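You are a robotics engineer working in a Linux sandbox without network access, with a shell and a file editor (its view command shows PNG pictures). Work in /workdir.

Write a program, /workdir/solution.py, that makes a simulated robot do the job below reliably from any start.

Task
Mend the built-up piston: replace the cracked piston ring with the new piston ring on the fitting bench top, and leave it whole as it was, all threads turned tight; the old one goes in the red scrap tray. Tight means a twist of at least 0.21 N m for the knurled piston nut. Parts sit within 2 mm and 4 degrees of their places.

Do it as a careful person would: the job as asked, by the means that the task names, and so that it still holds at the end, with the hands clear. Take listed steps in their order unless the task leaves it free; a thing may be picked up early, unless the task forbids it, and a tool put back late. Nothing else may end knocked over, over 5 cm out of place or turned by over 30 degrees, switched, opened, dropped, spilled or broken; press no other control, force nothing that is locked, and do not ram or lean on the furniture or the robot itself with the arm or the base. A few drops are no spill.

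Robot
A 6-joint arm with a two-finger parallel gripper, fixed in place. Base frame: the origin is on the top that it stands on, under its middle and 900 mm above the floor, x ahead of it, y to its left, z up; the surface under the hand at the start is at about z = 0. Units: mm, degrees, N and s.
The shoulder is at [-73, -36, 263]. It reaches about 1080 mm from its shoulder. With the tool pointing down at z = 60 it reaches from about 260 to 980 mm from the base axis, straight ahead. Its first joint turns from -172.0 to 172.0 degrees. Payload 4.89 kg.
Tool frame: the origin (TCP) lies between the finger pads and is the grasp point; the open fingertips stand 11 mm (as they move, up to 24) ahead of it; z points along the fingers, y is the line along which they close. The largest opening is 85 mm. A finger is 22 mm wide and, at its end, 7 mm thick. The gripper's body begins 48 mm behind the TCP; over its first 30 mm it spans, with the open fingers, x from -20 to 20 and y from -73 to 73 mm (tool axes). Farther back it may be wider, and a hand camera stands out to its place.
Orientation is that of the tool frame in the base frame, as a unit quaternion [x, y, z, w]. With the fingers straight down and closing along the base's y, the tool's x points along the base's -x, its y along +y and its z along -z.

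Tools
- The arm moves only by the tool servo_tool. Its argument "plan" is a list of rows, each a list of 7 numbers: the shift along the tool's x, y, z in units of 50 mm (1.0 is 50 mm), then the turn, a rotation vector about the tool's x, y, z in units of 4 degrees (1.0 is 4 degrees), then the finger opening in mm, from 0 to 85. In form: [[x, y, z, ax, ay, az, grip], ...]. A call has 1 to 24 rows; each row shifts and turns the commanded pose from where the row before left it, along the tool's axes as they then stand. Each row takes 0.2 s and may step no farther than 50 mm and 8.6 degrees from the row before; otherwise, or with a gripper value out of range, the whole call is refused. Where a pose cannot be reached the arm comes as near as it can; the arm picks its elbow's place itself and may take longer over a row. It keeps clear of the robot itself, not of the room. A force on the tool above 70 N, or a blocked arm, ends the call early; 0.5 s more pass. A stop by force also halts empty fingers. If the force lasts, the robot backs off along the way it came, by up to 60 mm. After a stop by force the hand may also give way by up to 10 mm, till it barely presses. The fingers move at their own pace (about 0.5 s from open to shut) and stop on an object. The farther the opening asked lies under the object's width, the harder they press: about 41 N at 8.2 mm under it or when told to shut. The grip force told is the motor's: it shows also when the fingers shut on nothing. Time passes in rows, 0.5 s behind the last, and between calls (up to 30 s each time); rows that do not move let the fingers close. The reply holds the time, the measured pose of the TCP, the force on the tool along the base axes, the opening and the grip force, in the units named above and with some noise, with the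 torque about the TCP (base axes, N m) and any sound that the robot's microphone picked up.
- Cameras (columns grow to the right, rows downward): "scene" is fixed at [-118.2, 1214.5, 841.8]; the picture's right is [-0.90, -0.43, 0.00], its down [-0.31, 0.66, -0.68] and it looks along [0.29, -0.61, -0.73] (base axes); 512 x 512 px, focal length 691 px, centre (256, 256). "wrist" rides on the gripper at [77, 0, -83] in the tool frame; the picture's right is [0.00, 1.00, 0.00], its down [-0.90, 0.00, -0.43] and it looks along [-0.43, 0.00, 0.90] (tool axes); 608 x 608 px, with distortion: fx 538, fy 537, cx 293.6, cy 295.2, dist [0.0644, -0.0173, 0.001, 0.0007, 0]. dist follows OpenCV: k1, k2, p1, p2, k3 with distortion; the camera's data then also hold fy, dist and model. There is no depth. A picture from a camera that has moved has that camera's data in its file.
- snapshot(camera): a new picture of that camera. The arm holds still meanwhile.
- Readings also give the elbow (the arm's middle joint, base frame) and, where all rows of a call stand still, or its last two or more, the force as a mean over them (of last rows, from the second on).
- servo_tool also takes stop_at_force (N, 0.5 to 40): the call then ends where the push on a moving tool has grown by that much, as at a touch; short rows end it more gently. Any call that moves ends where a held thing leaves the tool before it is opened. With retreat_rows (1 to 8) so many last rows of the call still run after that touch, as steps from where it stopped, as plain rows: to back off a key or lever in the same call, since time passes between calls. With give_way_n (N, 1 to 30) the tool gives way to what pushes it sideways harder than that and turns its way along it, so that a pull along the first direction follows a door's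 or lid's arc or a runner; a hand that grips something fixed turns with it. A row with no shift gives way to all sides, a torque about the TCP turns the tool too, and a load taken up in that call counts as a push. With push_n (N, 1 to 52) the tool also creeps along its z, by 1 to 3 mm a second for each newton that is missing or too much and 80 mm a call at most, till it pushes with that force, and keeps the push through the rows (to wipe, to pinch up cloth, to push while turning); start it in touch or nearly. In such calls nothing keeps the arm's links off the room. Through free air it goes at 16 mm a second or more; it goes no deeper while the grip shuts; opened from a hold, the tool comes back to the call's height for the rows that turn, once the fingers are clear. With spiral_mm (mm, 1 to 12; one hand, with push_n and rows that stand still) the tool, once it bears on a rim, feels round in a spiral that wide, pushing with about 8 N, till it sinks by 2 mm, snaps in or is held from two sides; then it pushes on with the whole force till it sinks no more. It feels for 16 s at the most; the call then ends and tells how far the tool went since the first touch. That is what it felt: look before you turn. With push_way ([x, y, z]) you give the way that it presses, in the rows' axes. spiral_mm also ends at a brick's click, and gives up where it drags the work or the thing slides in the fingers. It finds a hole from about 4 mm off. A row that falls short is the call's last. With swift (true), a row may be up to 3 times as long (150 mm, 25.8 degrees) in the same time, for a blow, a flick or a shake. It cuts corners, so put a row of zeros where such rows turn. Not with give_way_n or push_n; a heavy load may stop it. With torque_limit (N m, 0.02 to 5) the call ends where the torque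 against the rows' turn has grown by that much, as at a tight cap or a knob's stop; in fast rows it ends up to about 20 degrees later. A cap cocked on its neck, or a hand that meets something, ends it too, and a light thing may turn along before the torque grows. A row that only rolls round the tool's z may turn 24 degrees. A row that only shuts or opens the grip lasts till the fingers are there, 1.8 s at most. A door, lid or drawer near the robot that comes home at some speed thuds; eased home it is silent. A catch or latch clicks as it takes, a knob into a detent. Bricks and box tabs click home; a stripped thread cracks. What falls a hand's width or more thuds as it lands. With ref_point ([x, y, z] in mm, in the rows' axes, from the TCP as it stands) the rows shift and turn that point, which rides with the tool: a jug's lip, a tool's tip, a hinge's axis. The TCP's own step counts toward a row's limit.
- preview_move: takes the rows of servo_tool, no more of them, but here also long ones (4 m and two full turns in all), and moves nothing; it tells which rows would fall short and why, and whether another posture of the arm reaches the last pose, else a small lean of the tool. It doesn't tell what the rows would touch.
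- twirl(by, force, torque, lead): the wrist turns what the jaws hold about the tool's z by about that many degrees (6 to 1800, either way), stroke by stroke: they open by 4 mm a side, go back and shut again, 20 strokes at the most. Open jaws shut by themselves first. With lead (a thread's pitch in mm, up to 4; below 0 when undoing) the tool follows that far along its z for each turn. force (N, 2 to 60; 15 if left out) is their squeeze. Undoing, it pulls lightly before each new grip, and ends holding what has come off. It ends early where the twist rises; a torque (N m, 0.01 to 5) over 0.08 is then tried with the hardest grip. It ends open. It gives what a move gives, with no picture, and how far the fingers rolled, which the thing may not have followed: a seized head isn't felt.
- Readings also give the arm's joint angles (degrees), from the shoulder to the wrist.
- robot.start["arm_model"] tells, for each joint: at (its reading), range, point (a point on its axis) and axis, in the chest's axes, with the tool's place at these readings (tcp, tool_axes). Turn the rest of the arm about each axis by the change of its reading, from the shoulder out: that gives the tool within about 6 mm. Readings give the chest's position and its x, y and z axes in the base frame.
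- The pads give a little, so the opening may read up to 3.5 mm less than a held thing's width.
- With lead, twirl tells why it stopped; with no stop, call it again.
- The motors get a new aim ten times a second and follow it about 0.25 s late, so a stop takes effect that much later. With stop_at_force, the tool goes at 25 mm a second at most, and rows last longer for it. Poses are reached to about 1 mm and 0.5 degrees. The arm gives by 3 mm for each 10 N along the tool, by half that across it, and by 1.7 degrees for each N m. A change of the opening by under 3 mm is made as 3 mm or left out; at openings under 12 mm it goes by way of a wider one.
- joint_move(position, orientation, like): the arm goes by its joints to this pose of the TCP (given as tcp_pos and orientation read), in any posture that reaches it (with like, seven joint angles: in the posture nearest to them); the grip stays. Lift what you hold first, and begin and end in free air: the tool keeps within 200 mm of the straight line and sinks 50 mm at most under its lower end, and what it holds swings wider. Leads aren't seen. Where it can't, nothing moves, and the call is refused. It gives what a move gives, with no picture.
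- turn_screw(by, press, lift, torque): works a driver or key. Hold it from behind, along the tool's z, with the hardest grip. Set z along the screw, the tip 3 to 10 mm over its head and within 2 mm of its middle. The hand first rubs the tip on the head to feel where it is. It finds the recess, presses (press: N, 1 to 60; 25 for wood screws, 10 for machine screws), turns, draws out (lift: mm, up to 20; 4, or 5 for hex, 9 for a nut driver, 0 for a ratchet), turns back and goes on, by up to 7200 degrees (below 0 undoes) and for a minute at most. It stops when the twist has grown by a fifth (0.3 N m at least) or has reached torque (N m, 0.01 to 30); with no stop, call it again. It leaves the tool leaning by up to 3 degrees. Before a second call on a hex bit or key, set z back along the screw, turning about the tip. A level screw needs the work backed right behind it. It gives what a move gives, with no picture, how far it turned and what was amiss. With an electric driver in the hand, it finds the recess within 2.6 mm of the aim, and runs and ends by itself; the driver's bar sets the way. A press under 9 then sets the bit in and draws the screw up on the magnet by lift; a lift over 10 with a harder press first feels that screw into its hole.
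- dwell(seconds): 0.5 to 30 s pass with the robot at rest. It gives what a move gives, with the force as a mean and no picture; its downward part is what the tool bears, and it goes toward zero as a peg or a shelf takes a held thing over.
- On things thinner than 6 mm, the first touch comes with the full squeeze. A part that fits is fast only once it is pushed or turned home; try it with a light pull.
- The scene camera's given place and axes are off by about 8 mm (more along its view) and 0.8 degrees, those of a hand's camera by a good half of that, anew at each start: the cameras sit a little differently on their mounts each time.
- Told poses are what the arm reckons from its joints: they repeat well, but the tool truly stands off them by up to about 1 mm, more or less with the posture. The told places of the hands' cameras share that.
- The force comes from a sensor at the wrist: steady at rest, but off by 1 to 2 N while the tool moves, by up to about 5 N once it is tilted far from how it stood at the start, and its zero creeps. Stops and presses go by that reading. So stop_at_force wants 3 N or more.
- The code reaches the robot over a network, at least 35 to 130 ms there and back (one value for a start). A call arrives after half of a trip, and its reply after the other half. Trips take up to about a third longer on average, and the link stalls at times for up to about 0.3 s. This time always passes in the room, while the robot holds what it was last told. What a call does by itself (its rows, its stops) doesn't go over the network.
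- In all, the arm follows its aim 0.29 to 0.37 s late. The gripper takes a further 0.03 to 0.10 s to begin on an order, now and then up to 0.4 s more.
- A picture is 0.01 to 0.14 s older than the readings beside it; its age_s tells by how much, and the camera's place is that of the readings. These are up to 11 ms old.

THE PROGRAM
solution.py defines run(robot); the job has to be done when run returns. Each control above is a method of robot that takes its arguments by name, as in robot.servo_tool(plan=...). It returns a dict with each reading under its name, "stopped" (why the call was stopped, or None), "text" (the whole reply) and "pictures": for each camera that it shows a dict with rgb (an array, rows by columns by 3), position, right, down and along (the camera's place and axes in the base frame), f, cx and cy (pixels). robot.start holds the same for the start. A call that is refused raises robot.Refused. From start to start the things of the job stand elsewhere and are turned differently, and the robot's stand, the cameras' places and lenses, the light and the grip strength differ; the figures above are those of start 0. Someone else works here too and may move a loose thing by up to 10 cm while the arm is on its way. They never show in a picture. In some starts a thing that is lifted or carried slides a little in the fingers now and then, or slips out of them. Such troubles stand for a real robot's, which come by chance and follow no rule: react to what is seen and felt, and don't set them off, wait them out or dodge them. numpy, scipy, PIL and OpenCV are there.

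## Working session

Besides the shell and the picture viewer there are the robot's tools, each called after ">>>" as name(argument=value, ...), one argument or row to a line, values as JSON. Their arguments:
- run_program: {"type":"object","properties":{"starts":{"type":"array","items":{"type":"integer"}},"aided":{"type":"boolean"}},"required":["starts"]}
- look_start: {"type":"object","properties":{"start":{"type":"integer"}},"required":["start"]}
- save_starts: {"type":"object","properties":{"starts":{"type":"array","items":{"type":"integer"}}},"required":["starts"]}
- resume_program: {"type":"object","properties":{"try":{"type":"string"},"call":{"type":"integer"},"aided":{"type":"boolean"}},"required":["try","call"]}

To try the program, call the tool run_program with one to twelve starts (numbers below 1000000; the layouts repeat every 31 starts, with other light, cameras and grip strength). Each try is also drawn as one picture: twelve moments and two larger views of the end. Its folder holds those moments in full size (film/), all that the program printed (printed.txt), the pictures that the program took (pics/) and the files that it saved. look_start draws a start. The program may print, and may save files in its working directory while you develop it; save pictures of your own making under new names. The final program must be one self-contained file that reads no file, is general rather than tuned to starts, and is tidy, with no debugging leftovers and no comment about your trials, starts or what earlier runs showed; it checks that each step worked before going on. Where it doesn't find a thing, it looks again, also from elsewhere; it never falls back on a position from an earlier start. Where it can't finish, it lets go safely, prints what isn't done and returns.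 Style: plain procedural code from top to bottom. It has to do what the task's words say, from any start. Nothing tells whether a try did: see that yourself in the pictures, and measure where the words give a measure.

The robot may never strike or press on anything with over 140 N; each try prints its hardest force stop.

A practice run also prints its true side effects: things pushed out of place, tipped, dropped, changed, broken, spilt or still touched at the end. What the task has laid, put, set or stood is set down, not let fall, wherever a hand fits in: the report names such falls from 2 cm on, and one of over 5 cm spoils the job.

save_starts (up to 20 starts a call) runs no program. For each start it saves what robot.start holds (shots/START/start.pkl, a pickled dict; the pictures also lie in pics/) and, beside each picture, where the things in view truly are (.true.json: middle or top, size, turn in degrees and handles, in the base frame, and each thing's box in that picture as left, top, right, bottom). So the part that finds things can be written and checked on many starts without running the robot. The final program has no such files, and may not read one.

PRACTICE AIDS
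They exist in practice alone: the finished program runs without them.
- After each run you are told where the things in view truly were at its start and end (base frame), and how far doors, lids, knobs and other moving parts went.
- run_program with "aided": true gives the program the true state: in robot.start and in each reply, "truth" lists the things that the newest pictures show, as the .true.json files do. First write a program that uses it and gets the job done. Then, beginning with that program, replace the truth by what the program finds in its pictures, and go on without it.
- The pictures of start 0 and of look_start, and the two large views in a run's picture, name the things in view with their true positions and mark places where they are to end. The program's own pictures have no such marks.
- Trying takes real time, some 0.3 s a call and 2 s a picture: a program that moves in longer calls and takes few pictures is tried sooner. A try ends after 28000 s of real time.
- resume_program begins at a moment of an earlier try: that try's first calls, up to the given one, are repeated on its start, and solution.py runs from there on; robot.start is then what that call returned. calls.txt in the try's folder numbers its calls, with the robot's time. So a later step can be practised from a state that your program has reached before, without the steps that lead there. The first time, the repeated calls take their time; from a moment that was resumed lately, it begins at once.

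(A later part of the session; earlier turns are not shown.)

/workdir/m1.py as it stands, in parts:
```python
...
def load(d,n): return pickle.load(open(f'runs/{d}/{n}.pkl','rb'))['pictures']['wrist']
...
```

```bash
cd /workdir && python3 -c "
import json,pickle
T=json.load(open('shots/0/pics/000_scene.true.json'))
for t in T['things']: print(t)
d=pickle.load(open('shots/0/start.pkl','rb'))
print({k:v for k,v in d.items() if k not in('pictures',)})
print({k:v for k,v in d['pictures']['wrist'].items() if k!='rgb'})
"; cat runs/004_start0/printed.txt | head -120
```

```text
{'name': 'piston ring', 'centre': [36.0, 708.0, 4.0], 'size': [61.0, 61.0, 7.0], 'yaw': 40.0, 'tilt': 0, 'foot_top_z': [0.0, 7.0], 'box': [302, 367, 346, 407]}
{'name': 'bronze spacer ring', 'centre': [144.0, 670.0, 82.0], 'size': [59.0, 59.0, 10.0], 'yaw': 90.0, 'tilt': 0, 'foot_top_z': [77.0, 87.0], 'box': [244, 310, 286, 325]}
{'name': 'piston ring', 'centre': [144.0, 670.0, 90.0], 'size': [61.0, 61.0, 7.0], 'yaw': 90.0, 'tilt': 0, 'foot_top_z': [87.0, 94.0], 'box': [243, 303, 287, 321]}
{'name': 'piston follower', 'centre': [144.0, 670.0, 99.0], 'size': [60.0, 60.0, 10.0], 'yaw': 90.0, 'tilt': 0, 'foot_top_z': [94.0, 104.0], 'box': [243, 280, 287, 317]}
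{'name': 'knurled piston nut', 'centre': [144.0, 670.0, 110.0], 'size': [28.0, 27.0, 13.0], 'yaw': 90.0, 'tilt': 0, 'foot_top_z': [104.0, 117.0], 'box': [255, 282, 275, 303]}
{'name': 'cracked piston ring', 'centre': [144.0, 670.0, 74.0], 'size': [61.0, 61.0, 7.0], 'yaw': 90.0, 'tilt': 0, 'foot_top_z': [70.0, 77.0], 'box': [243, 307, 287, 328]}
{'name': 'scrap tray', 'top': [204.0, 914.0, 4.0], 'size': [124.0, 104.0], 'yaw': 115.0}
{'name': 'ear defenders', 'centre': [-296.0, 490.0, 418.0], 'size': [126.0, 191.0, 82.0], 'yaw': -90.0, 'tilt': 102, 'foot_top_z': [316.0, 520.0], 'handles': [[-291.0, 490.0, 511.0]]}
{'name': 'steel parts dish', 'centre': [-176.0, 300.0, 21.0], 'size': [150.0, 146.0, 42.0], 'yaw': 90.0, 'tilt': 0, 'foot_top_z': [0.0, 42.0], 'box': [493, 197, 512, 256]}
{'name': 'job card', 'centre': [-136.0, 470.0, 0.0], 'size': [127.0, 76.0, 1.0], 'yaw': 96.0, 'tilt': 0, 'foot_top_z': [0.0, 1.0], 'box': [455, 272, 512, 346]}
{'name': 'ink pad', 'centre': [-136.0, 640.0, 8.0], 'size': [110.0, 144.0, 16.0], 'yaw': 90.0, 'tilt': 0, 'foot_top_z': [0.0, 16.0], 'box': [396, 341, 512, 447]}
{'stopped': None, 'text': 't: 0.0\ntcp_pos: [-190.1, 415.6, 325.4]\norientation: [-0.001, 1.0, 0.001, 0.0]\ncontact_force: [0.0, 0.0, 0.0]\nwrist_torque: [0.0, 0.0, 0.0]\ngripper_width: 85.1\ngripper_force: 0.1\njoint angles: [105.0, -1.0, 0.0, 108.9, 108.1, 90.0, 104.9]\nelbow: [55.0, -9.2, 688.0]\nchest position: [-0.1, -0.1, 262.9]\nchest axes: [[1.0, 0.0, 0.0], [0.0, 1.0, 0.0], [0.0, 0.0, 1.0]]', 't': 0.0, 'tcp_pos': [-190.1, 415.6, 325.4], 'orientation': [-0.001, 1.0, 0.001, 0.0], 'contact_force': [0.0, 0.0, 0.0], 'wrist_torque': [0.0, 0.0, 0.0], 'gripper_width': 85.1, 'gripper_force': 0.1, 'joint angles': [105.0, -1.0, 0.0, 108.9, 108.1, 90.0, 104.9], 'elbow': [55.0, -9.2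, 688.0], 'chest position': [-0.1, -0.1, 262.9], 'chest axes': [[1.0, 0.0, 0.0], [0.0, 1.0, 0.0], [0.0, 0.0, 1.0]], 'arm_model': {'at': [105.02, -0.99, 0.0, 108.92, 108.08, 90.0, 104.91], 'range': [[-170.0, 170.0], [-95.0, 112.0], [0.0, 0.0], [2.0, 164.0], [-66.0, 273.0], [-170.0, 170.0], [-175.0, 175.0]], 'point': [[60.0, 0.0, 0.0], [-73.3, -35.8, 0.0], [-73.3, -35.8, 0.0], [55.1, -8.9, 425.0], [-41.5, 351.3, 304.3], [-164.2, 318.4, 304.3], [-190.1, 415.2, 204.5]], 'axis': [[0.0, 0.0, 1.0], [-0.9658, -0.2591, 0.0], [0.0, 0.0, 0.0], [-0.9658, -0.2591, 0.0], [0.9658, 0.2591, 0.0], [0.2591, -0.9658, -0.0025], [-0.0006, 0.0024, -1.0]], 'slides': [False, False, False, False, False, False, False], 'tcp': [-190.2, 415.6, 62.5], 'tool_axes': [[-1.0, -0.002, 0.0006], [-0.002, 1.0, 0.0024], [-0.0006, 0.0024, -1.0]]}}
{'position': array([-266. ,  415.2,  409.4]), 'right': array([-0.0013,  1.    ,  0.0027]), 'down': array([ 9.030e-01, -1.000e-04,  4.298e-01]), 'along': array([ 0.4298,  0.003 , -0.903 ]), 'f': 538.0, 'cx': 293.6, 'cy': 295.2, 'fy': 537.0, 'dist': array([ 0.0644, -0.0173,  0.001 ,  0.0007,  0.    ]), 'model': 'radial', 'age_s': 0.025}
t: 194.7
tcp_pos: [143.6, 670.3, 138.9]
orientation: [0.945, 0.327, -0.002, -0.002]
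contact_force: [-0.6, -0.5, 0.0]
mean force: [-0.28, -0.52, -0.1]
wrist_torque: [0.07, -0.08, -0.02]
gripper_width: 41.3
gripper_force: 0.1
joint angles: [71.3, 35.1, 0.0, 90.8, 126.0, 89.7, -146.7]
elbow: [132.2, 234.0, 611.2]
chest position: [-0.1, -0.1, 262.9]
chest axes: [[1.0, 0.0, 0.0], [0.0, 1.0, 0.0], [0.0, 0.0, 1.0]]
fingers rolled: -870.0
strokes: 6
     {'name': 'piston ring', 'centre': [36.0, 708.0, 4.0], 'size': [61.0, 61.0, 7.0], 'yaw': 40.0, 'tilt': 0, 'foot_top_z': [0.0, 7.0]}
     {'name': 'bronze spacer ring', 'centre': [144.0, 670.0, 82.0], 'size': [59.0, 59.0, 10.0], 'yaw': 90.0, 'tilt': 0, 'foot_top_z': [77.0, 87.0]}
     {'name': 'piston ring', 'centre': [144.0, 670.0, 91.0], 'size': [61.0, 61.0, 7.0], 'yaw': 90.0, 'tilt': 0, 'foot_top_z': [87.0, 94.0]}
     {'name': 'piston follower', 'centre': [144.0, 670.0, 99.0], 'size': [60.0, 60.0, 10.0], 'yaw': 90.0, 'tilt': 0, 'foot_top_z': [94.0, 104.0]}
     {'name': 'knurled piston nut', 'centre': [144.0, 670.0, 119.0], 'size': [28.0, 27.0, 13.0], 'yaw': -113.0, 'tilt': 0, 'foot_top_z': [112.0, 125.0]}
     {'name': 'cracked piston ring', 'centre': [144.0, 670.0, 74.0], 'size': [61.0, 61.0, 7.0], 'yaw': 90.0, 'tilt': 0, 'foot_top_z': [70.0, 77.0]}
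t: 225.1
tcp_pos: [143.5, 669.9, 144.9]
orientation: [0.946, 0.324, 0.001, 0.002]
contact_force: [0.0, -0.6, -0.8]
wrist_torque: [0.08, 0.0, -0.02]
gripper_width: 26.9
gripper_force: 40.9
joint angles: [71.5, 34.7, 0.0, 90.4, 124.9, 90.3, -146.3]
elbow: [130.0, 232.1, 613.0]
chest position: [-0.1, -0.1, 262.9]
chest axes: [[1.0, 0.0, 0.0], [0.0, 1.0, 0.0], [0.0, 0.0, 1.0]]
fingers rolled: -360.0
strokes: 3
stopped: it has come off its thread and is still held
     {'name': 'piston ring', 'centre': [36.0, 708.0, 4.0], 'size': [61.0, 61.0, 7.0], 'yaw': 40.0, 'tilt': 0, 'foot_top_z': [0.0, 7.0]}
     {'name': 'bronze spacer ring', 'centre': [144.0, 670.0, 82.0], 'size': [59.0, 59.0, 10.0], 'yaw': 90.0, 'tilt': 0, 'foot_top_z': [77.0, 87.0]}
     {'name': 'piston ring', 'centre': [144.0, 670.0, 91.0], 'size': [61.0, 61.0, 7.0], 'yaw': 90.0, 'tilt': 0, 'foot_top_z': [87.0, 94.0]}
     {'name': 'piston follower', 'centre': [144.0, 670.0, 99.0], 'size': [60.0, 60.0, 10.0], 'yaw': 90.0, 'tilt': 0, 'foot_top_z': [94.0, 104.0]}
     {'name': 'knurled piston nut', 'centre': [144.0, 670.0, 124.0], 'size': [28.0, 27.0, 13.0], 'yaw': -109.0, 'tilt': 0, 'foot_top_z': [118.0, 131.0]}
     {'name': 'cracked piston ring', 'centre': [144.0, 670.0, 74.0], 'size': [61.0, 61.0, 7.0], 'yaw': 90.0, 'tilt': 0, 'foot_top_z': [70.0, 77.0]}
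go[144. 670. 190.] t 229.8 p [143.3, 670.4, 190.9] q [-0.56, 0.829, -0.001, -0.001] F [0.4, -0.7, -1.5] T [0.09, 0.06, -0.02] w 26.9 24.8 j7 3.4 stop None pics []
     {'name': 'piston ring', 'centre': [36.0, 708.0, 4.0], 'size': [61.0, 61.0, 7.0], 'yaw': 40.0, 'tilt': 0, 'foot_top_z': [0.0, 7.0]}
     {'name': 'bronze spacer ring', 'centre': [144.0, 670.0, 82.0], 'size': [59.0, 59.0, 10.0], 'yaw': 90.0, 'tilt': 0, 'foot_top_z': [77.0, 87.0]}
     {'name': 'piston ring', 'centre': [144.0, 670.0, 91.0], 'size': [61.0, 61.0, 7.0], 'yaw': 90.0, 'tilt': 0, 'foot_top_z': [87.0, 94.0]}
     {'name': 'piston follower', 'centre': [144.0, 670.0, 99.0], 'size': [60.0, 60.0, 10.0], 'yaw': 90.0, 'tilt': 0, 'foot_top_z': [94.0, 104.0]}
     {'name': 'knurled piston nut', 'centre': [144.0, 670.0, 169.0], 'size': [28.0, 27.0, 13.0], 'yaw': 103.0, 'tilt': 1, 'foot_top_z': [162.0, 176.0]}
     {'name': 'cracked piston ring', 'centre': [144.0, 670.0, 74.0], 'size': [61.0, 61.0, 7.0], 'yaw': 90.0, 'tilt': 0, 'foot_top_z': [70.0, 77.0]}
go[150. 500. 190.] t 231.6 p [150.5, 499.5, 189.4] q [-0.557, 0.83, 0.003, 0.001] F [-0.2, 0.1, -0.5] T [-0.02, 0.01, 0.0] w 26.9 24.9 j7 -3.4 stop None pics []
go[150. 500.  40.] t 233.3 p [150.6, 499.3, 39.6] q [-0.561, 0.828, -0.002, 0.0] F [-0.4, -0.8, 0.0] T [0.11, -0.05, 0.01] w 26.9 24.4 j7 -3.7 stop None pics []
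go[150. 500.  15.] t 234.9 p [150.3, 500.9, 28.8] q [-0.557, 0.831, -0.002, 0.0] F [0.2, -0.1, 1.0] T [0.0, 0.06, 0.02] w 26.9 25.6 j7 -3.1 stop stopped in row 4: the force on the tool changed by as much as was asked; the commanded pose now lies on the row's line, as far along as the tool got pics []
t: 234.9
tcp_pos: [150.3, 500.9, 28.8]
orientation: [-0.557, 0.831, -0.002, 0.0]
contact_force: [0.2, -0.1, 1.0]
wrist_torque: [0.0, 0.06, 0.02]
gripper_width: 26.9
gripper_force: 25.6
joint angles: [64.7, 31.7, 0.0, 122.9, 154.4, 90.2, -3.1]
elbow: [149.1, 204.9, 625.0]
joints allow a turn about the tool's z of: [170.0, -170.0]
chest position: [-0.1, -0.1, 262.9]
chest axes: [[1.0, 0.0, 0.0], [0.0, 1.0, 0.0], [0.0, 0.0, 1.0]]
stopped in row 4: the force on the tool changed by as much as was asked; the commanded pose now lies on the row's line, as far along as the tool got
     {'name': 'piston ring', 'centre': [36.0, 708.0, 4.0], 'size': [61.0, 61.0, 7.0], 'yaw': 40.0, 'tilt': 0, 'foot_top_z': [0.0, 7.0]}
     {'name': 'bronze spacer ring', 'centre': [144.0, 670.0, 82.0], 'size': [59.0, 59.0, 10.0], 'yaw': 90.0, 'tilt': 0, 'foot_top_z': [77.0, 87.0]}
     {'name': 'piston ring', 'centre': [144.0, 670.0, 91.0], 'size': [61.0, 61.0, 7.0], 'yaw': 90.0, 'tilt': 0, 'foot_top_z': [87.0, 94.0]}
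     {'name': 'piston follower', 'centre': [144.0, 670.0, 99.0], 'size': [60.0, 60.0, 10.0], 'yaw': 90.0, 'tilt': 0, 'foot_top_z': [94.0, 104.0]}
     {'name': 'knurled piston nut', 'centre': [151.0, 501.0, 7.0], 'size': [28.0, 27.0, 13.0], 'yaw': 103.0, 'tilt': 0, 'foot_top_z': [0.0, 13.0]}
     {'name': 'cracked piston ring', 'centre': [144.0, 670.0, 74.0], 'size': [61.0, 61.0, 7.0], 'yaw': 90.0, 'tilt': 0, 'foot_top_z': [70.0, 77.0]}
hold t 236.5 p [150.7, 499.9, 28.6] q [-0.557, 0.831, -0.002, 0.0] F [0.4, -0.2, 0.0] T [0.03, 0.06, 0.01] w 49.9 0.0 j7 -3.2 stop None pics []
go[150. 500.  80.] t 237.8 p [148.8, 500.2, 79.9] q [-0.557, 0.831, -0.002, 0.0] F [-0.2, -0.8, -0.4] T [0.1, -0.02, 0.01] w 49.9 0.1 j7 -3.0 stop None pics []
     {'name': 'piston ring', 'centre': [36.0, 708.0, 4.0], 'size': [61.0, 61.0, 7.0], 'yaw': 40.0, 'tilt': 0, 'foot_top_z': [0.0, 7.0]}
     {'name': 'bronze spacer ring', 'centre': [144.0, 670.0, 82.0], 'size': [59.0, 59.0, 10.0], 'yaw': 90.0, 'tilt': 0, 'foot_top_z': [77.0, 87.0]}
     {'name': 'piston ring', 'centre': [144.0, 670.0, 91.0], 'size': [61.0, 61.0, 7.0], 'yaw': 90.0, 'tilt': 0, 'foot_top_z': [87.0, 94.0]}
     {'name': 'piston follower', 'centre': [144.0, 670.0, 99.0], 'size': [60.0, 60.0, 10.0], 'yaw': 90.0, 'tilt': 0, 'foot_top_z': [94.0, 104.0]}
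     {'name': 'knurled piston nut', 'centre': [151.0, 500.0, 7.0], 'size': [28.0, 27.0, 13.0], 'yaw': 103.0, 'tilt': 0, 'foot_top_z': [0.0, 13.0]}
     {'name': 'cracked piston ring', 'centre': [144.0, 670.0, 74.0], 'size': [61.0, 61.0, 7.0], 'yaw': 90.0, 'tilt': 0, 'foot_top_z': [70.0, 77.0]}
go[150. 500. 180.] t 239.2 p [150.3, 499.2, 180.6] q [-0.561, 0.828, 0.002, 0.001] F [0.6, -0.3, -0.6] T [0.04, 0.1, -0.01] w 85.1 0.0 j7 -3.8 stop None pics []
go[144. 670. 180.] t 241.1 p [143.7, 669.8, 179.3] q [-0.558, 0.83, 0.0, 0.0] F [0.4, -1.2, -0.1] T [0.13, 0.06, 0.0] w 78.1 0.0 j7 3.5 stop None pics []
     {'name': 'piston ring', 'centre': [36.0, 708.0, 4.0], 'size': [61.0, 61.0, 7.0], 'yaw': 40.0, 'tilt': 0, 'foot_top_z': [0.0, 7.0]}
     {'name': 'bronze spacer ring', 'centre': [144.0, 670.0, 82.0], 'size': [59.0, 59.0, 10.0], 'yaw': 90.0, 'tilt': 0, 'foot_top_z': [77.0, 87.0]}
     {'name': 'piston ring', 'centre': [144.0, 670.0, 91.0], 'size': [61.0, 61.0, 7.0], 'yaw': 90.0, 'tilt': 0, 'foot_top_z': [87.0, 94.0]}
     {'name': 'piston follower', 'centre': [144.0, 670.0, 99.0], 'size': [60.0, 60.0, 10.0], 'yaw': 90.0, 'tilt': 0, 'foot_top_z': [94.0, 104.0]}
     {'name': 'knurled piston nut', 'centre': [151.0, 500.0, 7.0], 'size': [28.0, 27.0, 13.0], 'yaw': 103.0, 'tilt': 0, 'foot_top_z': [0.0, 13.0]}
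     {'name': 'cracked piston ring', 'centre': [144.0, 670.0, 74.0], 'size': [61.0, 61.0, 7.0], 'yaw': 90.0, 'tilt': 0, 'foot_top_z': [70.0, 77.0]}
go[144. 670. 150.] t 242.2 p [144.3, 669.9, 150.8] q [-0.557, 0.83, -0.001, -0.001] F [0.4, -0.5, 0.9] T [0.06, 0.05, 0.02] w 78.1 0.0 j7 3.7 stop None pics []
go[144. 670. 115.] t 243.8 p [144.4, 670.6, 115.2] q [-0.561, 0.828, 0.0, 0.0] F [0.4, -0.2, 1.1] T [0.02, 0.06, 0.03] w 78.1 0.0 j7 3.2 stop None pics []
hold t 245.4 p [144.3, 670.7, 115.3] q [-0.561, 0.828, 0.0, 0.0] F [0.6, -0.1, 0.9] T [0.02, 0.1, 0.02] w 60.2 24.1 j7 3.2 stop None pics []
     {'name': 'piston ring', 'centre': [36.0, 708.0, 4.0], 'size': [61.0, 61.0, 7.0], 'yaw': 40.0, 'tilt': 0, 'foot_top_z': [0.0, 7.0]}
     {'name': 'bronze spacer ring', 'centre': [144.0, 670.0, 82.0], 'size': [59.0, 59.0, 10.0], 'yaw': 90.0, 'tilt': 0, 'foot_top_z': [77.0, 87.0]}
     {'name': 'piston ring', 'centre': [144.0, 670.0, 91.0], 'size': [61.0, 61.0, 7.0], 'yaw': 90.0, 'tilt': 0, 'foot_top_z': [87.0, 94.0]}
     {'name': 'piston follower', 'centre': [144.0, 670.0, 99.0], 'size': [60.0, 60.0, 10.0], 'yaw': 90.0, 'tilt': 0, 'foot_top_z': [94.0, 104.0]}
     {'name': 'knurled piston nut', 'centre': [151.0, 500.0, 7.0], 'size': [28.0, 27.0, 13.0], 'yaw': 103.0, 'tilt': 0, 'foot_top_z': [0.0, 13.0]}
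     {'name': 'cracked piston ring', 'centre': [144.0, 670.0, 74.0], 'size': [61.0, 61.0, 7.0], 'yaw': 90.0, 'tilt': 0, 'foot_top_z': [70.0, 77.0]}
go[144. 670. 180.] t 248.0 p [144.4, 669.7, 179.9] q [-0.557, 0.831, 0.001, 0.001] F [0.8, -0.3, -2.1] T [0.04, 0.12, -0.01] w 60.2 24.7 j7 3.7 stop None pics []
     {'name': 'piston ring', 'centre': [36.0, 708.0, 4.0], 'size': [61.0, 61.0, 7.0], 'yaw': 40.0, 'tilt': 0, 'foot_top_z': [0.0, 7.0]}
     {'name': 'bronze spacer ring', 'centre': [144.0, 670.0, 82.0], 'size': [59.0, 59.0, 10.0], 'yaw': 90.0, 'tilt': 0, 'foot_top_z': [77.0, 87.0]}
     {'name': 'piston ring', 'centre': [144.0, 670.0, 91.0], 'size': [61.0, 61.0, 7.0], 'yaw': 90.0, 'tilt': 0, 'foot_top_z': [87.0, 94.0]}
     {'name': 'piston follower', 'centre': [144.0, 669.0, 164.0], 'size': [60.0, 60.0, 10.0], 'yaw': 90.0, 'tilt': 0, 'foot_top_z': [159.0, 169.0]}
     {'name': 'knurled piston nut', 'centre': [151.0, 500.0, 7.0], 'size': [28.0, 27.0, 13.0], 'yaw': 103.0, 'tilt': 0, 'foot_top_z': [0.0, 13.0]}
     {'name': 'cracked piston ring', 'centre': [144.0, 670.0, 74.0], 'size': [61.0, 61.0, 7.0], 'yaw': 90.0, 'tilt': 0, 'foot_top_z': [70.0, 77.0]}
go[ 60 560 180] t 249.7 p [59.2, 559.6, 180.0] q [-0.557, 0.831, 0.001, 0.001] F [0.8, -0.7, -1.9] T [0.11, 0.13, 0.01] w 60.2 23.9 j7 8.5 stop None pics []
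go[ 60 560  40] t 251.1 p [60.2, 559.8, 39.7] q [-0.561, 0.828, -0.004, -0.004] F [0.5, -0.4, 0.3] T [0.05, 0.09, 0.02] w 54.4 0.0 j7 7.9 stop stopped in row 4: the held thing left the tool; the commanded pose is now the measured one pics []
go[ 60 560  10] t 252.6 p [60.3, 560.2, 28.5] q [-0.561, 0.828, -0.003, -0.004] F [1.0, -0.7, 1.8] T [0.05, 0.14, 0.02] w 54.4 0.1 j7 7.9 stop stopped in row 5: the force on the tool changed by as much as was asked; the commanded pose now lies on the row's line, as far along as the tool got pics []
     {'name': 'piston ring', 'centre': [36.0, 708.0, 4.0], 'size': [61.0, 61.0, 7.0], 'yaw': 40.0, 'tilt': 0, 'foot_top_z': [0.0, 7.0]}
     {'name': 'bronze spacer ring', 'centre': [144.0, 670.0, 82.0], 'size': [59.0, 59.0, 10.0], 'yaw': 90.0, 'tilt': 0, 'foot_top_z': [77.0, 87.0]}
     {'name': 'piston ring', 'centre': [144.0, 670.0, 91.0], 'size': [61.0, 61.0, 7.0], 'yaw': 90.0, 'tilt': 0, 'foot_top_z': [87.0, 94.0]}
     {'name': 'piston follower', 'centre': [60.0, 560.0, 5.0], 'size': [60.0, 60.0, 10.0], 'yaw': 84.0, 'tilt': 0, 'foot_top_z': [0.0, 10.0]}
     {'name': 'knurled piston nut', 'centre': [151.0, 500.0, 7.0], 'size': [28.0, 27.0, 13.0], 'yaw': 103.0, 'tilt': 0, 'foot_top_z': [0.0, 13.0]}
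     {'name': 'cracked piston ring', 'centre': [144.0, 670.0, 74.0], 'size': [61.0, 61.0, 7.0], 'yaw': 90.0, 'tilt': 0, 'foot_top_z': [70.0, 77.0]}
hold t 254.3 p [60.3, 560.1, 28.5] q [-0.561, 0.828, -0.002, -0.003] F [0.6, -0.2, 0.0] T [0.02, 0.08, 0.01] w 78.4 0.1 j7 7.9 stop None pics []
go[ 60 560  80] t 255.4 p [60.0, 559.5, 79.6] q [-0.557, 0.831, 0.002, 0.002] F [-0.2, -0.6, -0.5] T [0.08, -0.03, -0.01] w 78.4 0.1 j7 8.5 stop None pics []
     {'name': 'piston ring', 'centre': [36.0, 708.0, 4.0], 'size': [61.0, 61.0, 7.0], 'yaw': 40.0, 'tilt': 0, 'foot_top_z': [0.0, 7.0]}
     {'name': 'bronze spacer ring', 'centre': [144.0, 670.0, 82.0], 'size': [59.0, 59.0, 10.0], 'yaw': 90.0, 'tilt': 0, 'foot_top_z': [77.0, 87.0]}
     {'name': 'piston ring', 'centre': [144.0, 670.0, 91.0], 'size': [61.0, 61.0, 7.0], 'yaw': 90.0, 'tilt': 0, 'foot_top_z': [87.0, 94.0]}
     {'name': 'piston follower', 'centre': [60.0, 560.0, 5.0], 'size': [60.0, 60.0, 10.0], 'yaw': 84.0, 'tilt': 0, 'foot_top_z': [0.0, 10.0]}
     {'name': 'knurled piston nut', 'centre': [151.0, 500.0, 7.0], 'size': [28.0, 27.0, 13.0], 'yaw': 103.0, 'tilt': 0, 'foot_top_z': [0.0, 13.0]}
     {'name': 'cracked piston ring', 'centre': [144.0, 670.0, 74.0], 'size': [61.0, 61.0, 7.0], 'yaw': 90.0, 'tilt': 0, 'foot_top_z': [70.0, 77.0]}
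go[ 60 560 180] t 256.9 p [59.4, 559.6, 180.5] q [-0.557, 0.831, 0.0, -0.001] F [0.3, -0.2, 0.1] T [0.01, 0.05, 0.0] w 85.1 0.0 j7 8.5 stop None pics []
go[144. 670. 180.] t 258.4 p [144.5, 671.2, 179.5] q [-0.56, 0.829, -0.004, -0.001] F [-0.2, -0.7, -0.3] T [0.08, -0.02, 0.02] w 78.4 0.2 j7 3.4 stop None pics []
```

View /workdir/v/a.png

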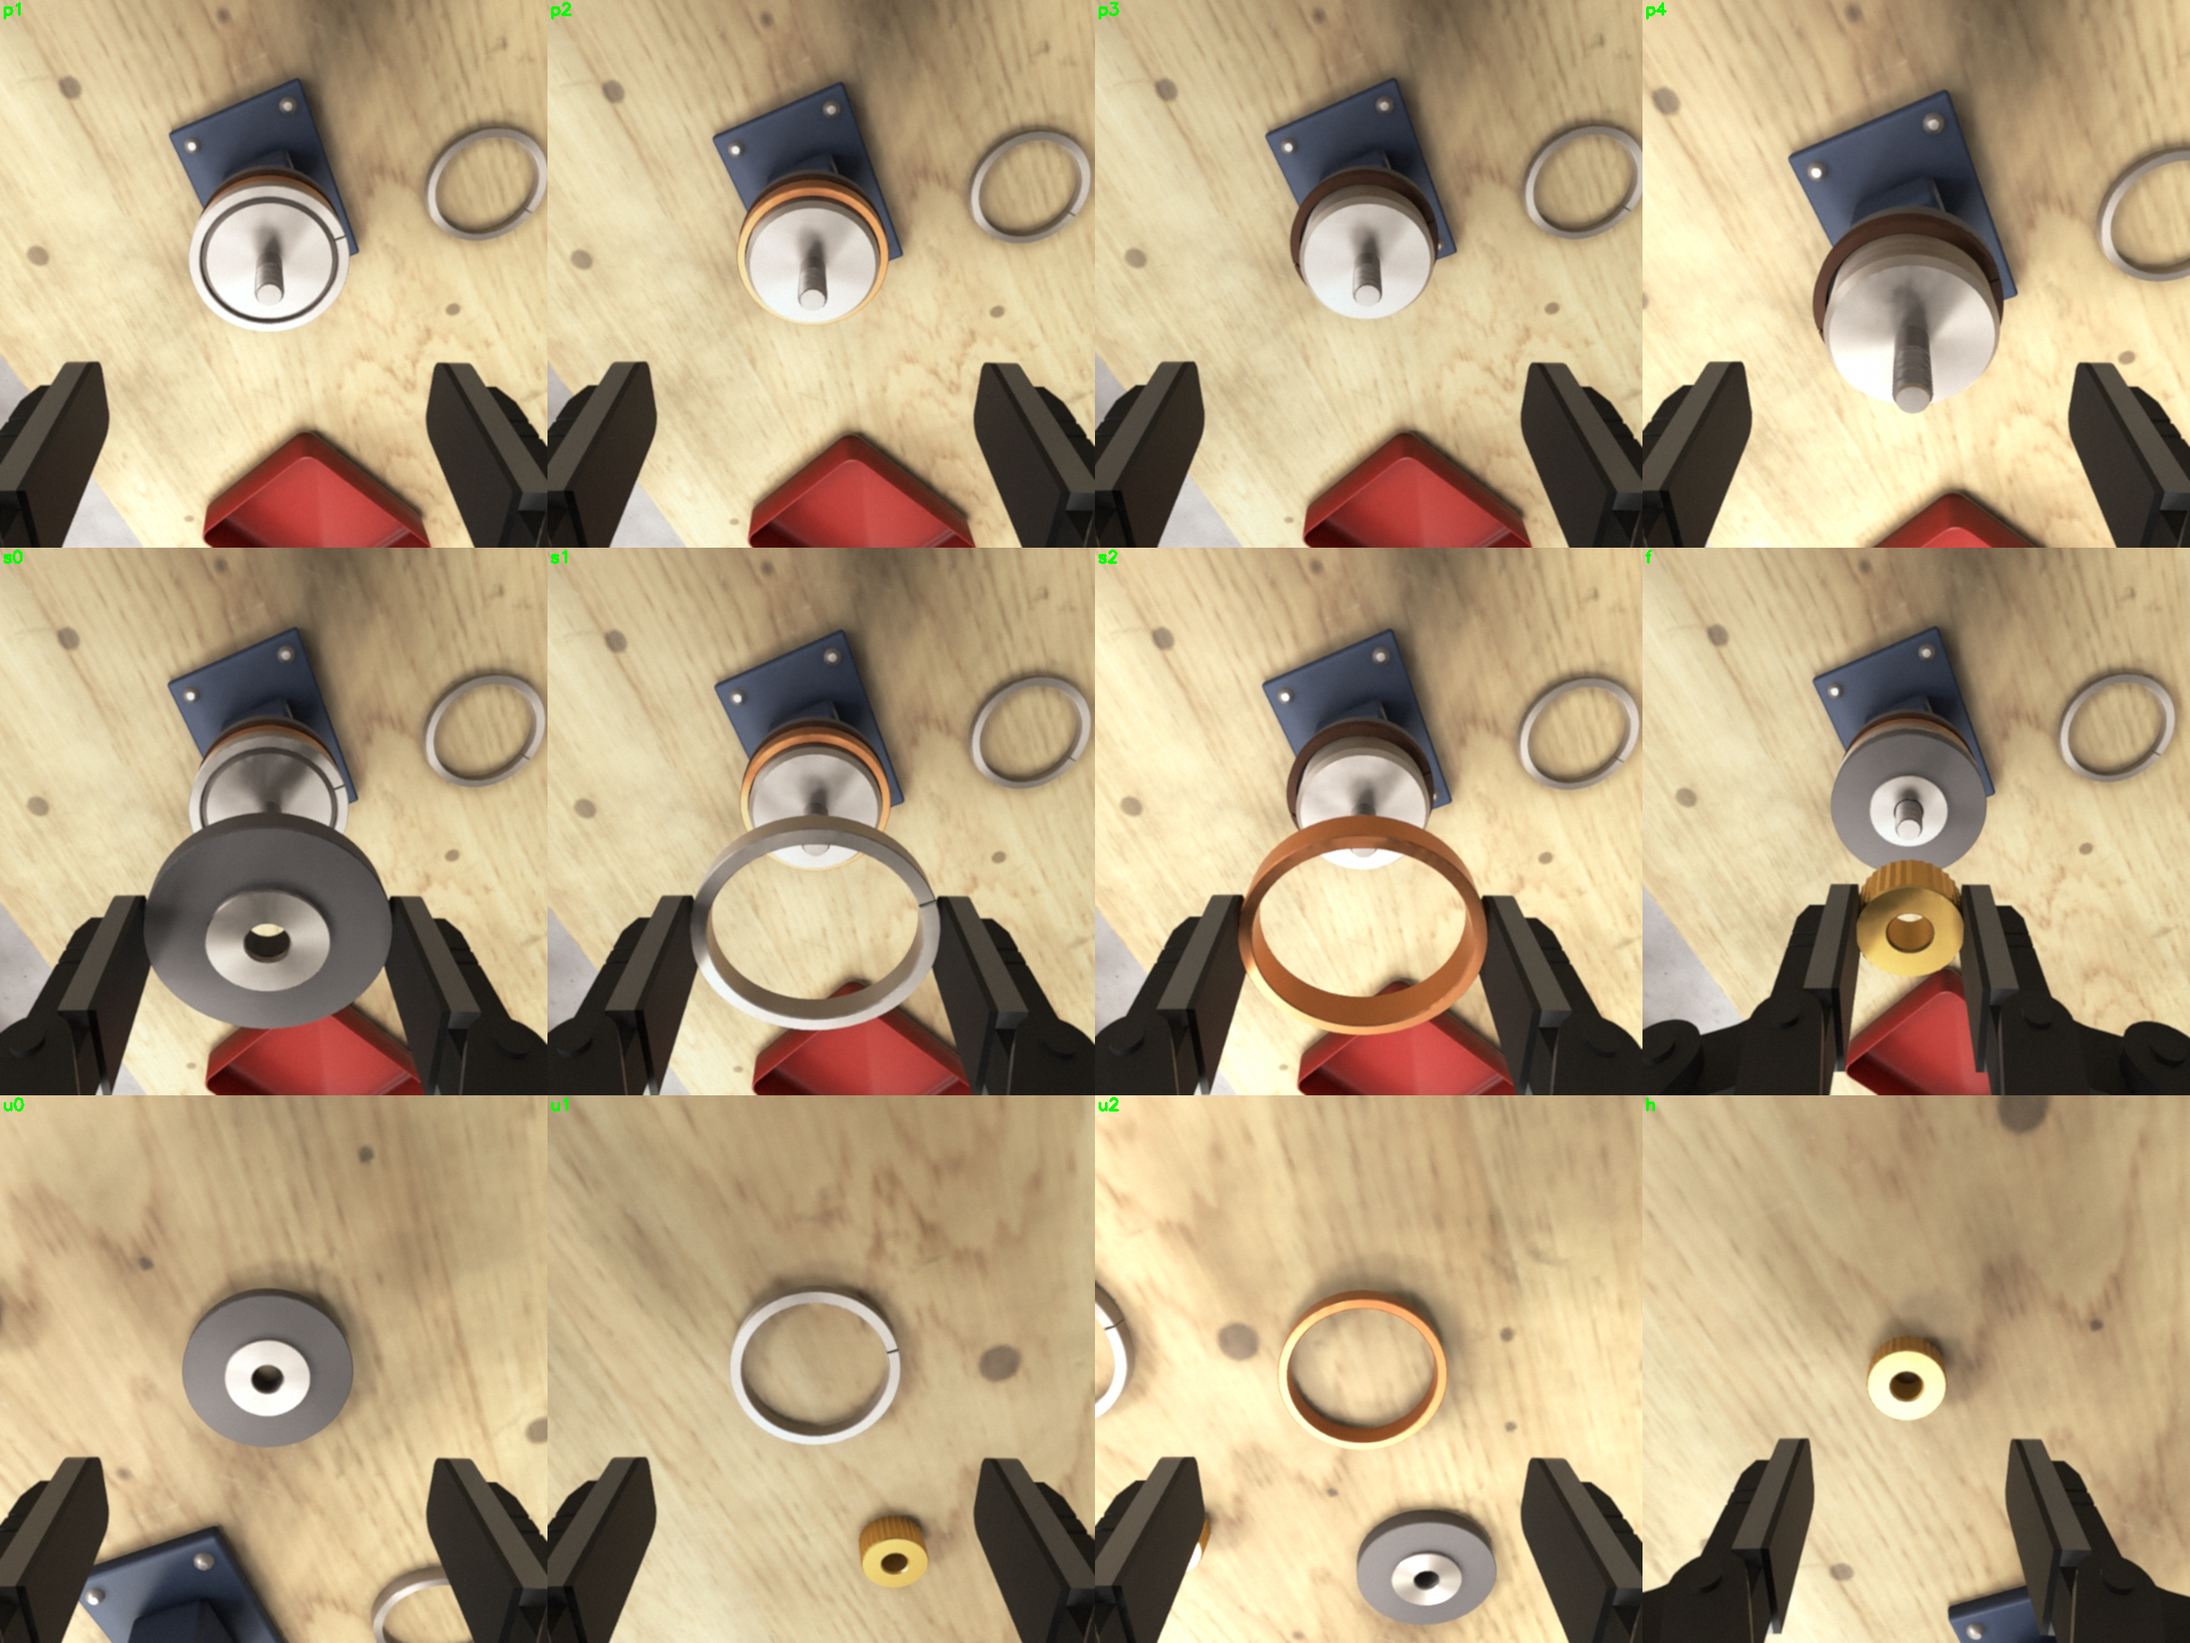

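```bash
cd /workdir && for r in 006 007; do echo == $r; sed -n '/^def run/,$p' runs/${r}_start0/solution.py; cut -c1-260 runs/${r}_start0/printed.txt | grep -v "^chest\|^elbow\|^orient\|^joint\|{'name'" | tail -60; done
```

```text
== 006
def run(robot):
    S['r']=r=robot.servo_tool(plan=[[0,0,0,0,0,0,45]]*3); sync()
    c=np.array([144.65,670.35])
    yaw=np.degrees(np.arctan2(c[1],c[0]))-10
    go2(robot,[*c,160],yaw,45); xy=np.array([149.7,572.4])
    go2(robot,[*xy,160],yaw,45); go2(robot,[*xy,80],yaw,45)
    p=snap(robot,'a')['pictures']['wrist']; f=fitc(p,xy,13,13.5,2)[0]; print(f); xy=f[:2]
    go2(robot,[*xy,35],yaw,45);go2(robot,[*xy,26],yaw,45,step=5)
    hold(robot,16); zg=S['r']['tcp_pos'][2]
    go2(robot,[*xy,160],yaw,16,step=20); r=go2(robot,[*c,160],yaw,16,step=20)
    r=go2(robot,[*c,zg+124],yaw,16,step=5)
    s=snap(robot,'b'); tr(s,'nut'); t=np.array(r['tcp_pos']); f=fitc(s['pictures']['wrist'],t[:2],t[2]-zg+13,13.5,1.5)[0]; print('held',f,f[:2]-t[:2])
    c2=c-(f[:2]-t[:2])
    r=go2(robot,[*c2,zg+121],yaw,16,step=2)
    r=go2(robot,[*c2,zg+108],yaw,16,step=1.5,stop_at_force=4); print('   bottom at',r['tcp_pos'][2]-zg)
    tr(snap(robot,'c'),'nut')
    r=robot.servo_tool(plan=[[0,0,0,0,0,0,16]]*4,push_n=4); brief(r); tr(snap(robot,'d'),'nut')
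    r=robot.servo_tool(plan=[[0,0,0,0,0,-3,16]]*13,push_n=4); brief(r); tr(snap(robot,'e'),'nut')
    for k in range(3):
        r=robot.servo_tool(plan=[[0,0,0,0,0,2.5,16]]*10,push_n=4,torque_limit=.15); brief(r); tr(snap(robot,'f%d'%k),'nut')
    r=robot.servo_tool(plan=[[0,0,-.02,0,0,0,16]]*5,stop_at_force=5); brief(r); tr(snap(robot,'g'),'nut')
    for k in range(6):
        r=robot.twirl(by=1800,force=20,lead=1.5,torque=0.35); brief(r); tr(snap(robot,'n%d'%k),'nut')
        if r['stopped']: break
g2 [144.6 670.4 160. ] t 447.6 err [ 0.3 -0.1  0.5] [ 0.2 -0.  -0.3] F [0.4, 0.1, -0.9] T [-0.01, 0.07, 0.02] w 45.1 0.1 
g2 [149.7 572.4 160. ] t 448.9 err [-0.1 -0.3  0.6] [ 0.2 -0.   0. ] F [0.6, 0.4, -0.5] T [-0.07, 0.11, 0.04] w 45.1 0.0 
g2 [149.7 572.4  80. ] t 450.3 err [0.2 0.  0. ] [-0.  -0.2  0. ] F [-0.1, -0.2, 0.3] T [0.0, 0.0, 0.04] w 45.1 0.1 
Traceback (most recent call last):
  File "solution.py", line 80, in run
    p=snap(robot,'a')['pictures']['wrist']; f=fitc(p,xy,13,13.5,2)[0]; print(f); xy=f[:2]
                                              ^^^^
NameError: name 'fitc' is not defined
== 007
def run(robot):
    S['r']=r=robot.servo_tool(plan=[[0,0,0,0,0,0,45]]*3); sync()
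    c=np.array([144.65,670.35])
    yaw=np.degrees(np.arctan2(c[1],c[0]))-10
    go2(robot,[*c,160],yaw,45); xy=np.array([t for t in snap(robot,'o')['truth'] if 'nut' in t['name']][0]['centre'][:2])+.5
    go2(robot,[*xy,160],yaw,45); go2(robot,[*xy,80],yaw,45)
    p=snap(robot,'a')['pictures']['wrist']; f=fitc(p,xy,13,13.5,2)[0]; print(f); xy=f[:2]
    go2(robot,[*xy,35],yaw,45);go2(robot,[*xy,26],yaw,45,step=5)
    hold(robot,16); zg=S['r']['tcp_pos'][2]
    go2(robot,[*xy,160],yaw,16,step=20); r=go2(robot,[*c,160],yaw,16,step=20)
    r=go2(robot,[*c,zg+124],yaw,16,step=5)
    s=snap(robot,'b'); tr(s,'nut'); t=np.array(r['tcp_pos']); f=fitc(s['pictures']['wrist'],t[:2],t[2]-zg+13,13.5,1.5)[0]; print('held',f,f[:2]-t[:2])
    c2=c-(f[:2]-t[:2])
    r=go2(robot,[*c2,zg+121],yaw,16,step=2)
    r=go2(robot,[*c2,zg+108],yaw,16,step=1.5,stop_at_force=4); print('   bottom at',r['tcp_pos'][2]-zg)
    tr(snap(robot,'c'),'nut')
    r=robot.servo_tool(plan=[[0,0,0,0,0,0,16]]*4,push_n=4); brief(r); tr(snap(robot,'d'),'nut')
    r=robot.servo_tool(plan=[[0,0,0,0,0,-3,16]]*13,push_n=4); brief(r); tr(snap(robot,'e'),'nut')
    for k in range(3):
        r=robot.servo_tool(plan=[[0,0,0,0,0,2.5,16]]*10,push_n=4,torque_limit=.15); brief(r); tr(snap(robot,'f%d'%k),'nut')
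    r=robot.servo_tool(plan=[[0,0,-.02,0,0,0,16]]*5,stop_at_force=5); brief(r); tr(snap(robot,'g'),'nut')
    for k in range(6):
        r=robot.twirl(by=1800,force=20,lead=1.5,torque=0.35); brief(r); tr(snap(robot,'n%d'%k),'nut')
        if r['stopped']: break
g2 [144.6 670.4 160. ] t 447.5 err [0.5 0.1 0.1] [ 0.   0.  -0.1] F [0.4, 0.4, -1.0] T [-0.08, 0.07, 0.02] w 45.1 0.2 
g2 [139.5 782.5 160. ] t 449.0 err [-0.9 -0.4 -0.2] [-0.3 -0.   0. ] F [0.8, -0.7, -0.6] T [0.11, 0.11, 0.03] w 45.1 0.0 
g2 [139.5 782.5  80. ] t 450.1 err [-0.2  0.   0.3] [-0.2  0.   0. ] F [0.5, 0.0, 0.2] T [-0.01, 0.08, 0.04] w 45.1 0.1 
[140.   782.26  13.47]
g2 [140.  782.3  35. ] t 451.5 err [-0.2 -0.3  0.5] [-0.2  0.   0. ] F [-0.4, -0.8, 0.1] T [0.09, -0.05, 0.05] w 45.1 0.1 
g2 [140.  782.3  26. ] t 452.6 err [-0.1  0.4  0. ] [0. 0. 0.] F [0.1, -0.9, 0.1] T [0.1, 0.02, 0.05] w 45.1 0.1 
hold t 454.3 p [139.8, 782.8, 26.2] q [-0.558, 0.83, 0.0, 0.0] F [0.1, -0.4, 0.7] T [0.07, 0.07, 0.04] w 28.2 40.7 j7 6.6 stop None pics []
g2 [140.  782.3 160. ] t 456.4 err [ 0.7 -0.1  0.2] [0. 0. 0.] F [0.0, -0.8, -1.3] T [0.1, 0.01, 0.02] w 28.2 41.2 
g2 [144.6 670.4 160. ] t 458.3 err [-0.6 -0.2 -0.3] [ 0.2 -0.   0. ] F [0.6, -0.4, -0.7] T [0.05, 0.11, 0.02] w 28.2 40.6 
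g2 [144.6 670.4 150.2] t 459.4 err [ 0.4  0.1 -0.8] [ 0.1 -0.1  0. ] F [-0.2, -0.6, -0.2] T [0.07, -0.02, 0.04] w 28.2 40.5 
    > knurled piston nut [145.0, 669.0, 130.0] -20.0 0 [123.0, 137.0]
held [146.   670.27  13.54] [ 0.9  -0.23]
g2 [143.8 670.6 147.2] t 460.8 err [ 0.2 -0.7  0. ] [ 0.1 -0.1  0. ] F [0.3, -0.1, -0.3] T [0.0, 0.05, 0.05] w 28.2 40.5 
g2 [143.8 670.6 134.2] t 462.9 err [0.2 0.3 5.2] [0.1 0.1 0. ] F [0.0, 0.0, 0.6] T [0.04, 0.02, 0.05] w 28.2 40.7 stopped in row 7: the force on the tool changed by
   bottom at 113.2
    > knurled piston nut [144.0, 670.0, 119.0] -19.0 0 [113.0, 126.0]
t: 464.5  tcp_pos: [144.0, 670.9, 139.4]  orientation: [-0.558, 0.83, 0.0, 0.001]  contact_force: [-0.1, -1.7, 4.9]  mean force: [-0.03, -1.09, 3.43]  wrist_torque: [0.02, 0.07, 0.05]  gripper_width: 28.2  gripper_force: 40.7  joint angles: [71.4, 35.1, 0.0, 9
    > knurled piston nut [144.0, 670.0, 119.0] -19.0 0 [113.0, 126.0]
t: 467.9  tcp_pos: [143.5, 670.3, 135.9]  orientation: [0.929, 0.371, 0.001, 0.0]  contact_force: [0.1, -0.7, 0.8]  wrist_torque: [0.09, 0.04, -0.12]  gripper_width: 27.5  gripper_force: 40.5  joint angles: [71.5, 35.3, 0.0, 91.0, 126.4, 90.0, -152.1]  joints 
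    > knurled piston nut [144.0, 670.0, 119.0] -18.0 0 [113.0, 126.0]
t: 470.8  tcp_pos: [143.5, 670.0, 135.4]  orientation: [0.882, -0.471, -0.001, -0.002]  contact_force: [-0.2, -1.8, 4.9]  wrist_torque: [0.01, 0.03, 0.07]  gripper_width: 27.5  gripper_force: 40.7  joint angles: [71.4, 35.3, 0.0, 91.1, 126.6, 89.9, -52.3]  joi
    > knurled piston nut [144.0, 670.0, 119.0] -118.0 0 [112.0, 125.0]
t: 473.6  tcp_pos: [143.3, 670.1, 135.1]  orientation: [-0.205, 0.979, 0.001, 0.002]  contact_force: [0.0, -0.9, 3.0]  wrist_torque: [0.04, 0.05, 0.07]  gripper_width: 27.5  gripper_force: 40.6  joint angles: [71.5, 35.3, 0.0, 91.1, 126.7, 90.1, 47.9]  joints 
    > knurled piston nut [144.0, 670.0, 119.0] 142.0 0 [112.0, 125.0]
t: 476.4  tcp_pos: [143.4, 670.3, 134.7]  orientation: [0.618, 0.786, 0.001, 0.0]  contact_force: [-0.4, -0.7, 3.7]  wrist_torque: [0.01, -0.01, 0.07]  gripper_width: 27.5  gripper_force: 40.7  joint angles: [71.5, 35.4, 0.0, 91.0, 126.5, 90.1, 147.9]  joints 
    > knurled piston nut [144.0, 670.0, 118.0] 42.0 0 [112.0, 125.0]
t: 478.4  tcp_pos: [143.4, 670.3, 134.7]  orientation: [0.619, 0.785, 0.001, 0.0]  contact_force: [-0.1, -0.8, -0.3]  wrist_torque: [0.05, 0.02, 0.01]  gripper_width: 27.5  gripper_force: 40.8  joint angles: [71.5, 35.4, 0.0, 91.0, 126.5, 90.1, 148.0]  joints 
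    > knurled piston nut [144.0, 670.0, 118.0] 42.0 0 [112.0, 125.0]
t: 540.4  tcp_pos: [143.4, 670.2, 130.8]  orientation: [0.615, 0.789, 0.003, -0.001]  contact_force: [0.0, -0.1, -0.4]  mean force: [0.07, -0.02, -0.39]  wrist_torque: [0.0, 0.02, 0.03]  gripper_width: 41.3  gripper_force: 0.1  joint angles: [71.5, 35.6, 0.0, 
    > knurled piston nut [144.0, 670.0, 114.0] -140.0 0 [108.0, 121.0]
t: 602.1  tcp_pos: [143.4, 670.1, 127.5]  orientation: [0.614, 0.789, 0.001, 0.0]  contact_force: [-0.3, -0.4, -0.4]  mean force: [-0.15, -0.32, -0.37]  wrist_torque: [0.03, -0.03, 0.03]  gripper_width: 40.6  gripper_force: 0.0  joint angles: [71.5, 36.0, 0.0,
    > knurled piston nut [144.0, 670.0, 111.0] 33.0 0 [104.0, 117.0]
t: 627.2  tcp_pos: [143.1, 670.1, 127.6]  orientation: [-0.01, 1.0, 0.002, 0.001]  contact_force: [0.4, -0.2, -0.2]  mean force: [0.32, -0.24, -0.15]  wrist_torque: [0.03, 0.05, 0.03]  gripper_width: 40.6  gripper_force: 0.0  joint angles: [71.5, 35.9, 0.0, 91
    > knurled piston nut [144.0, 670.0, 110.0] -106.0 0 [104.0, 117.0]
```

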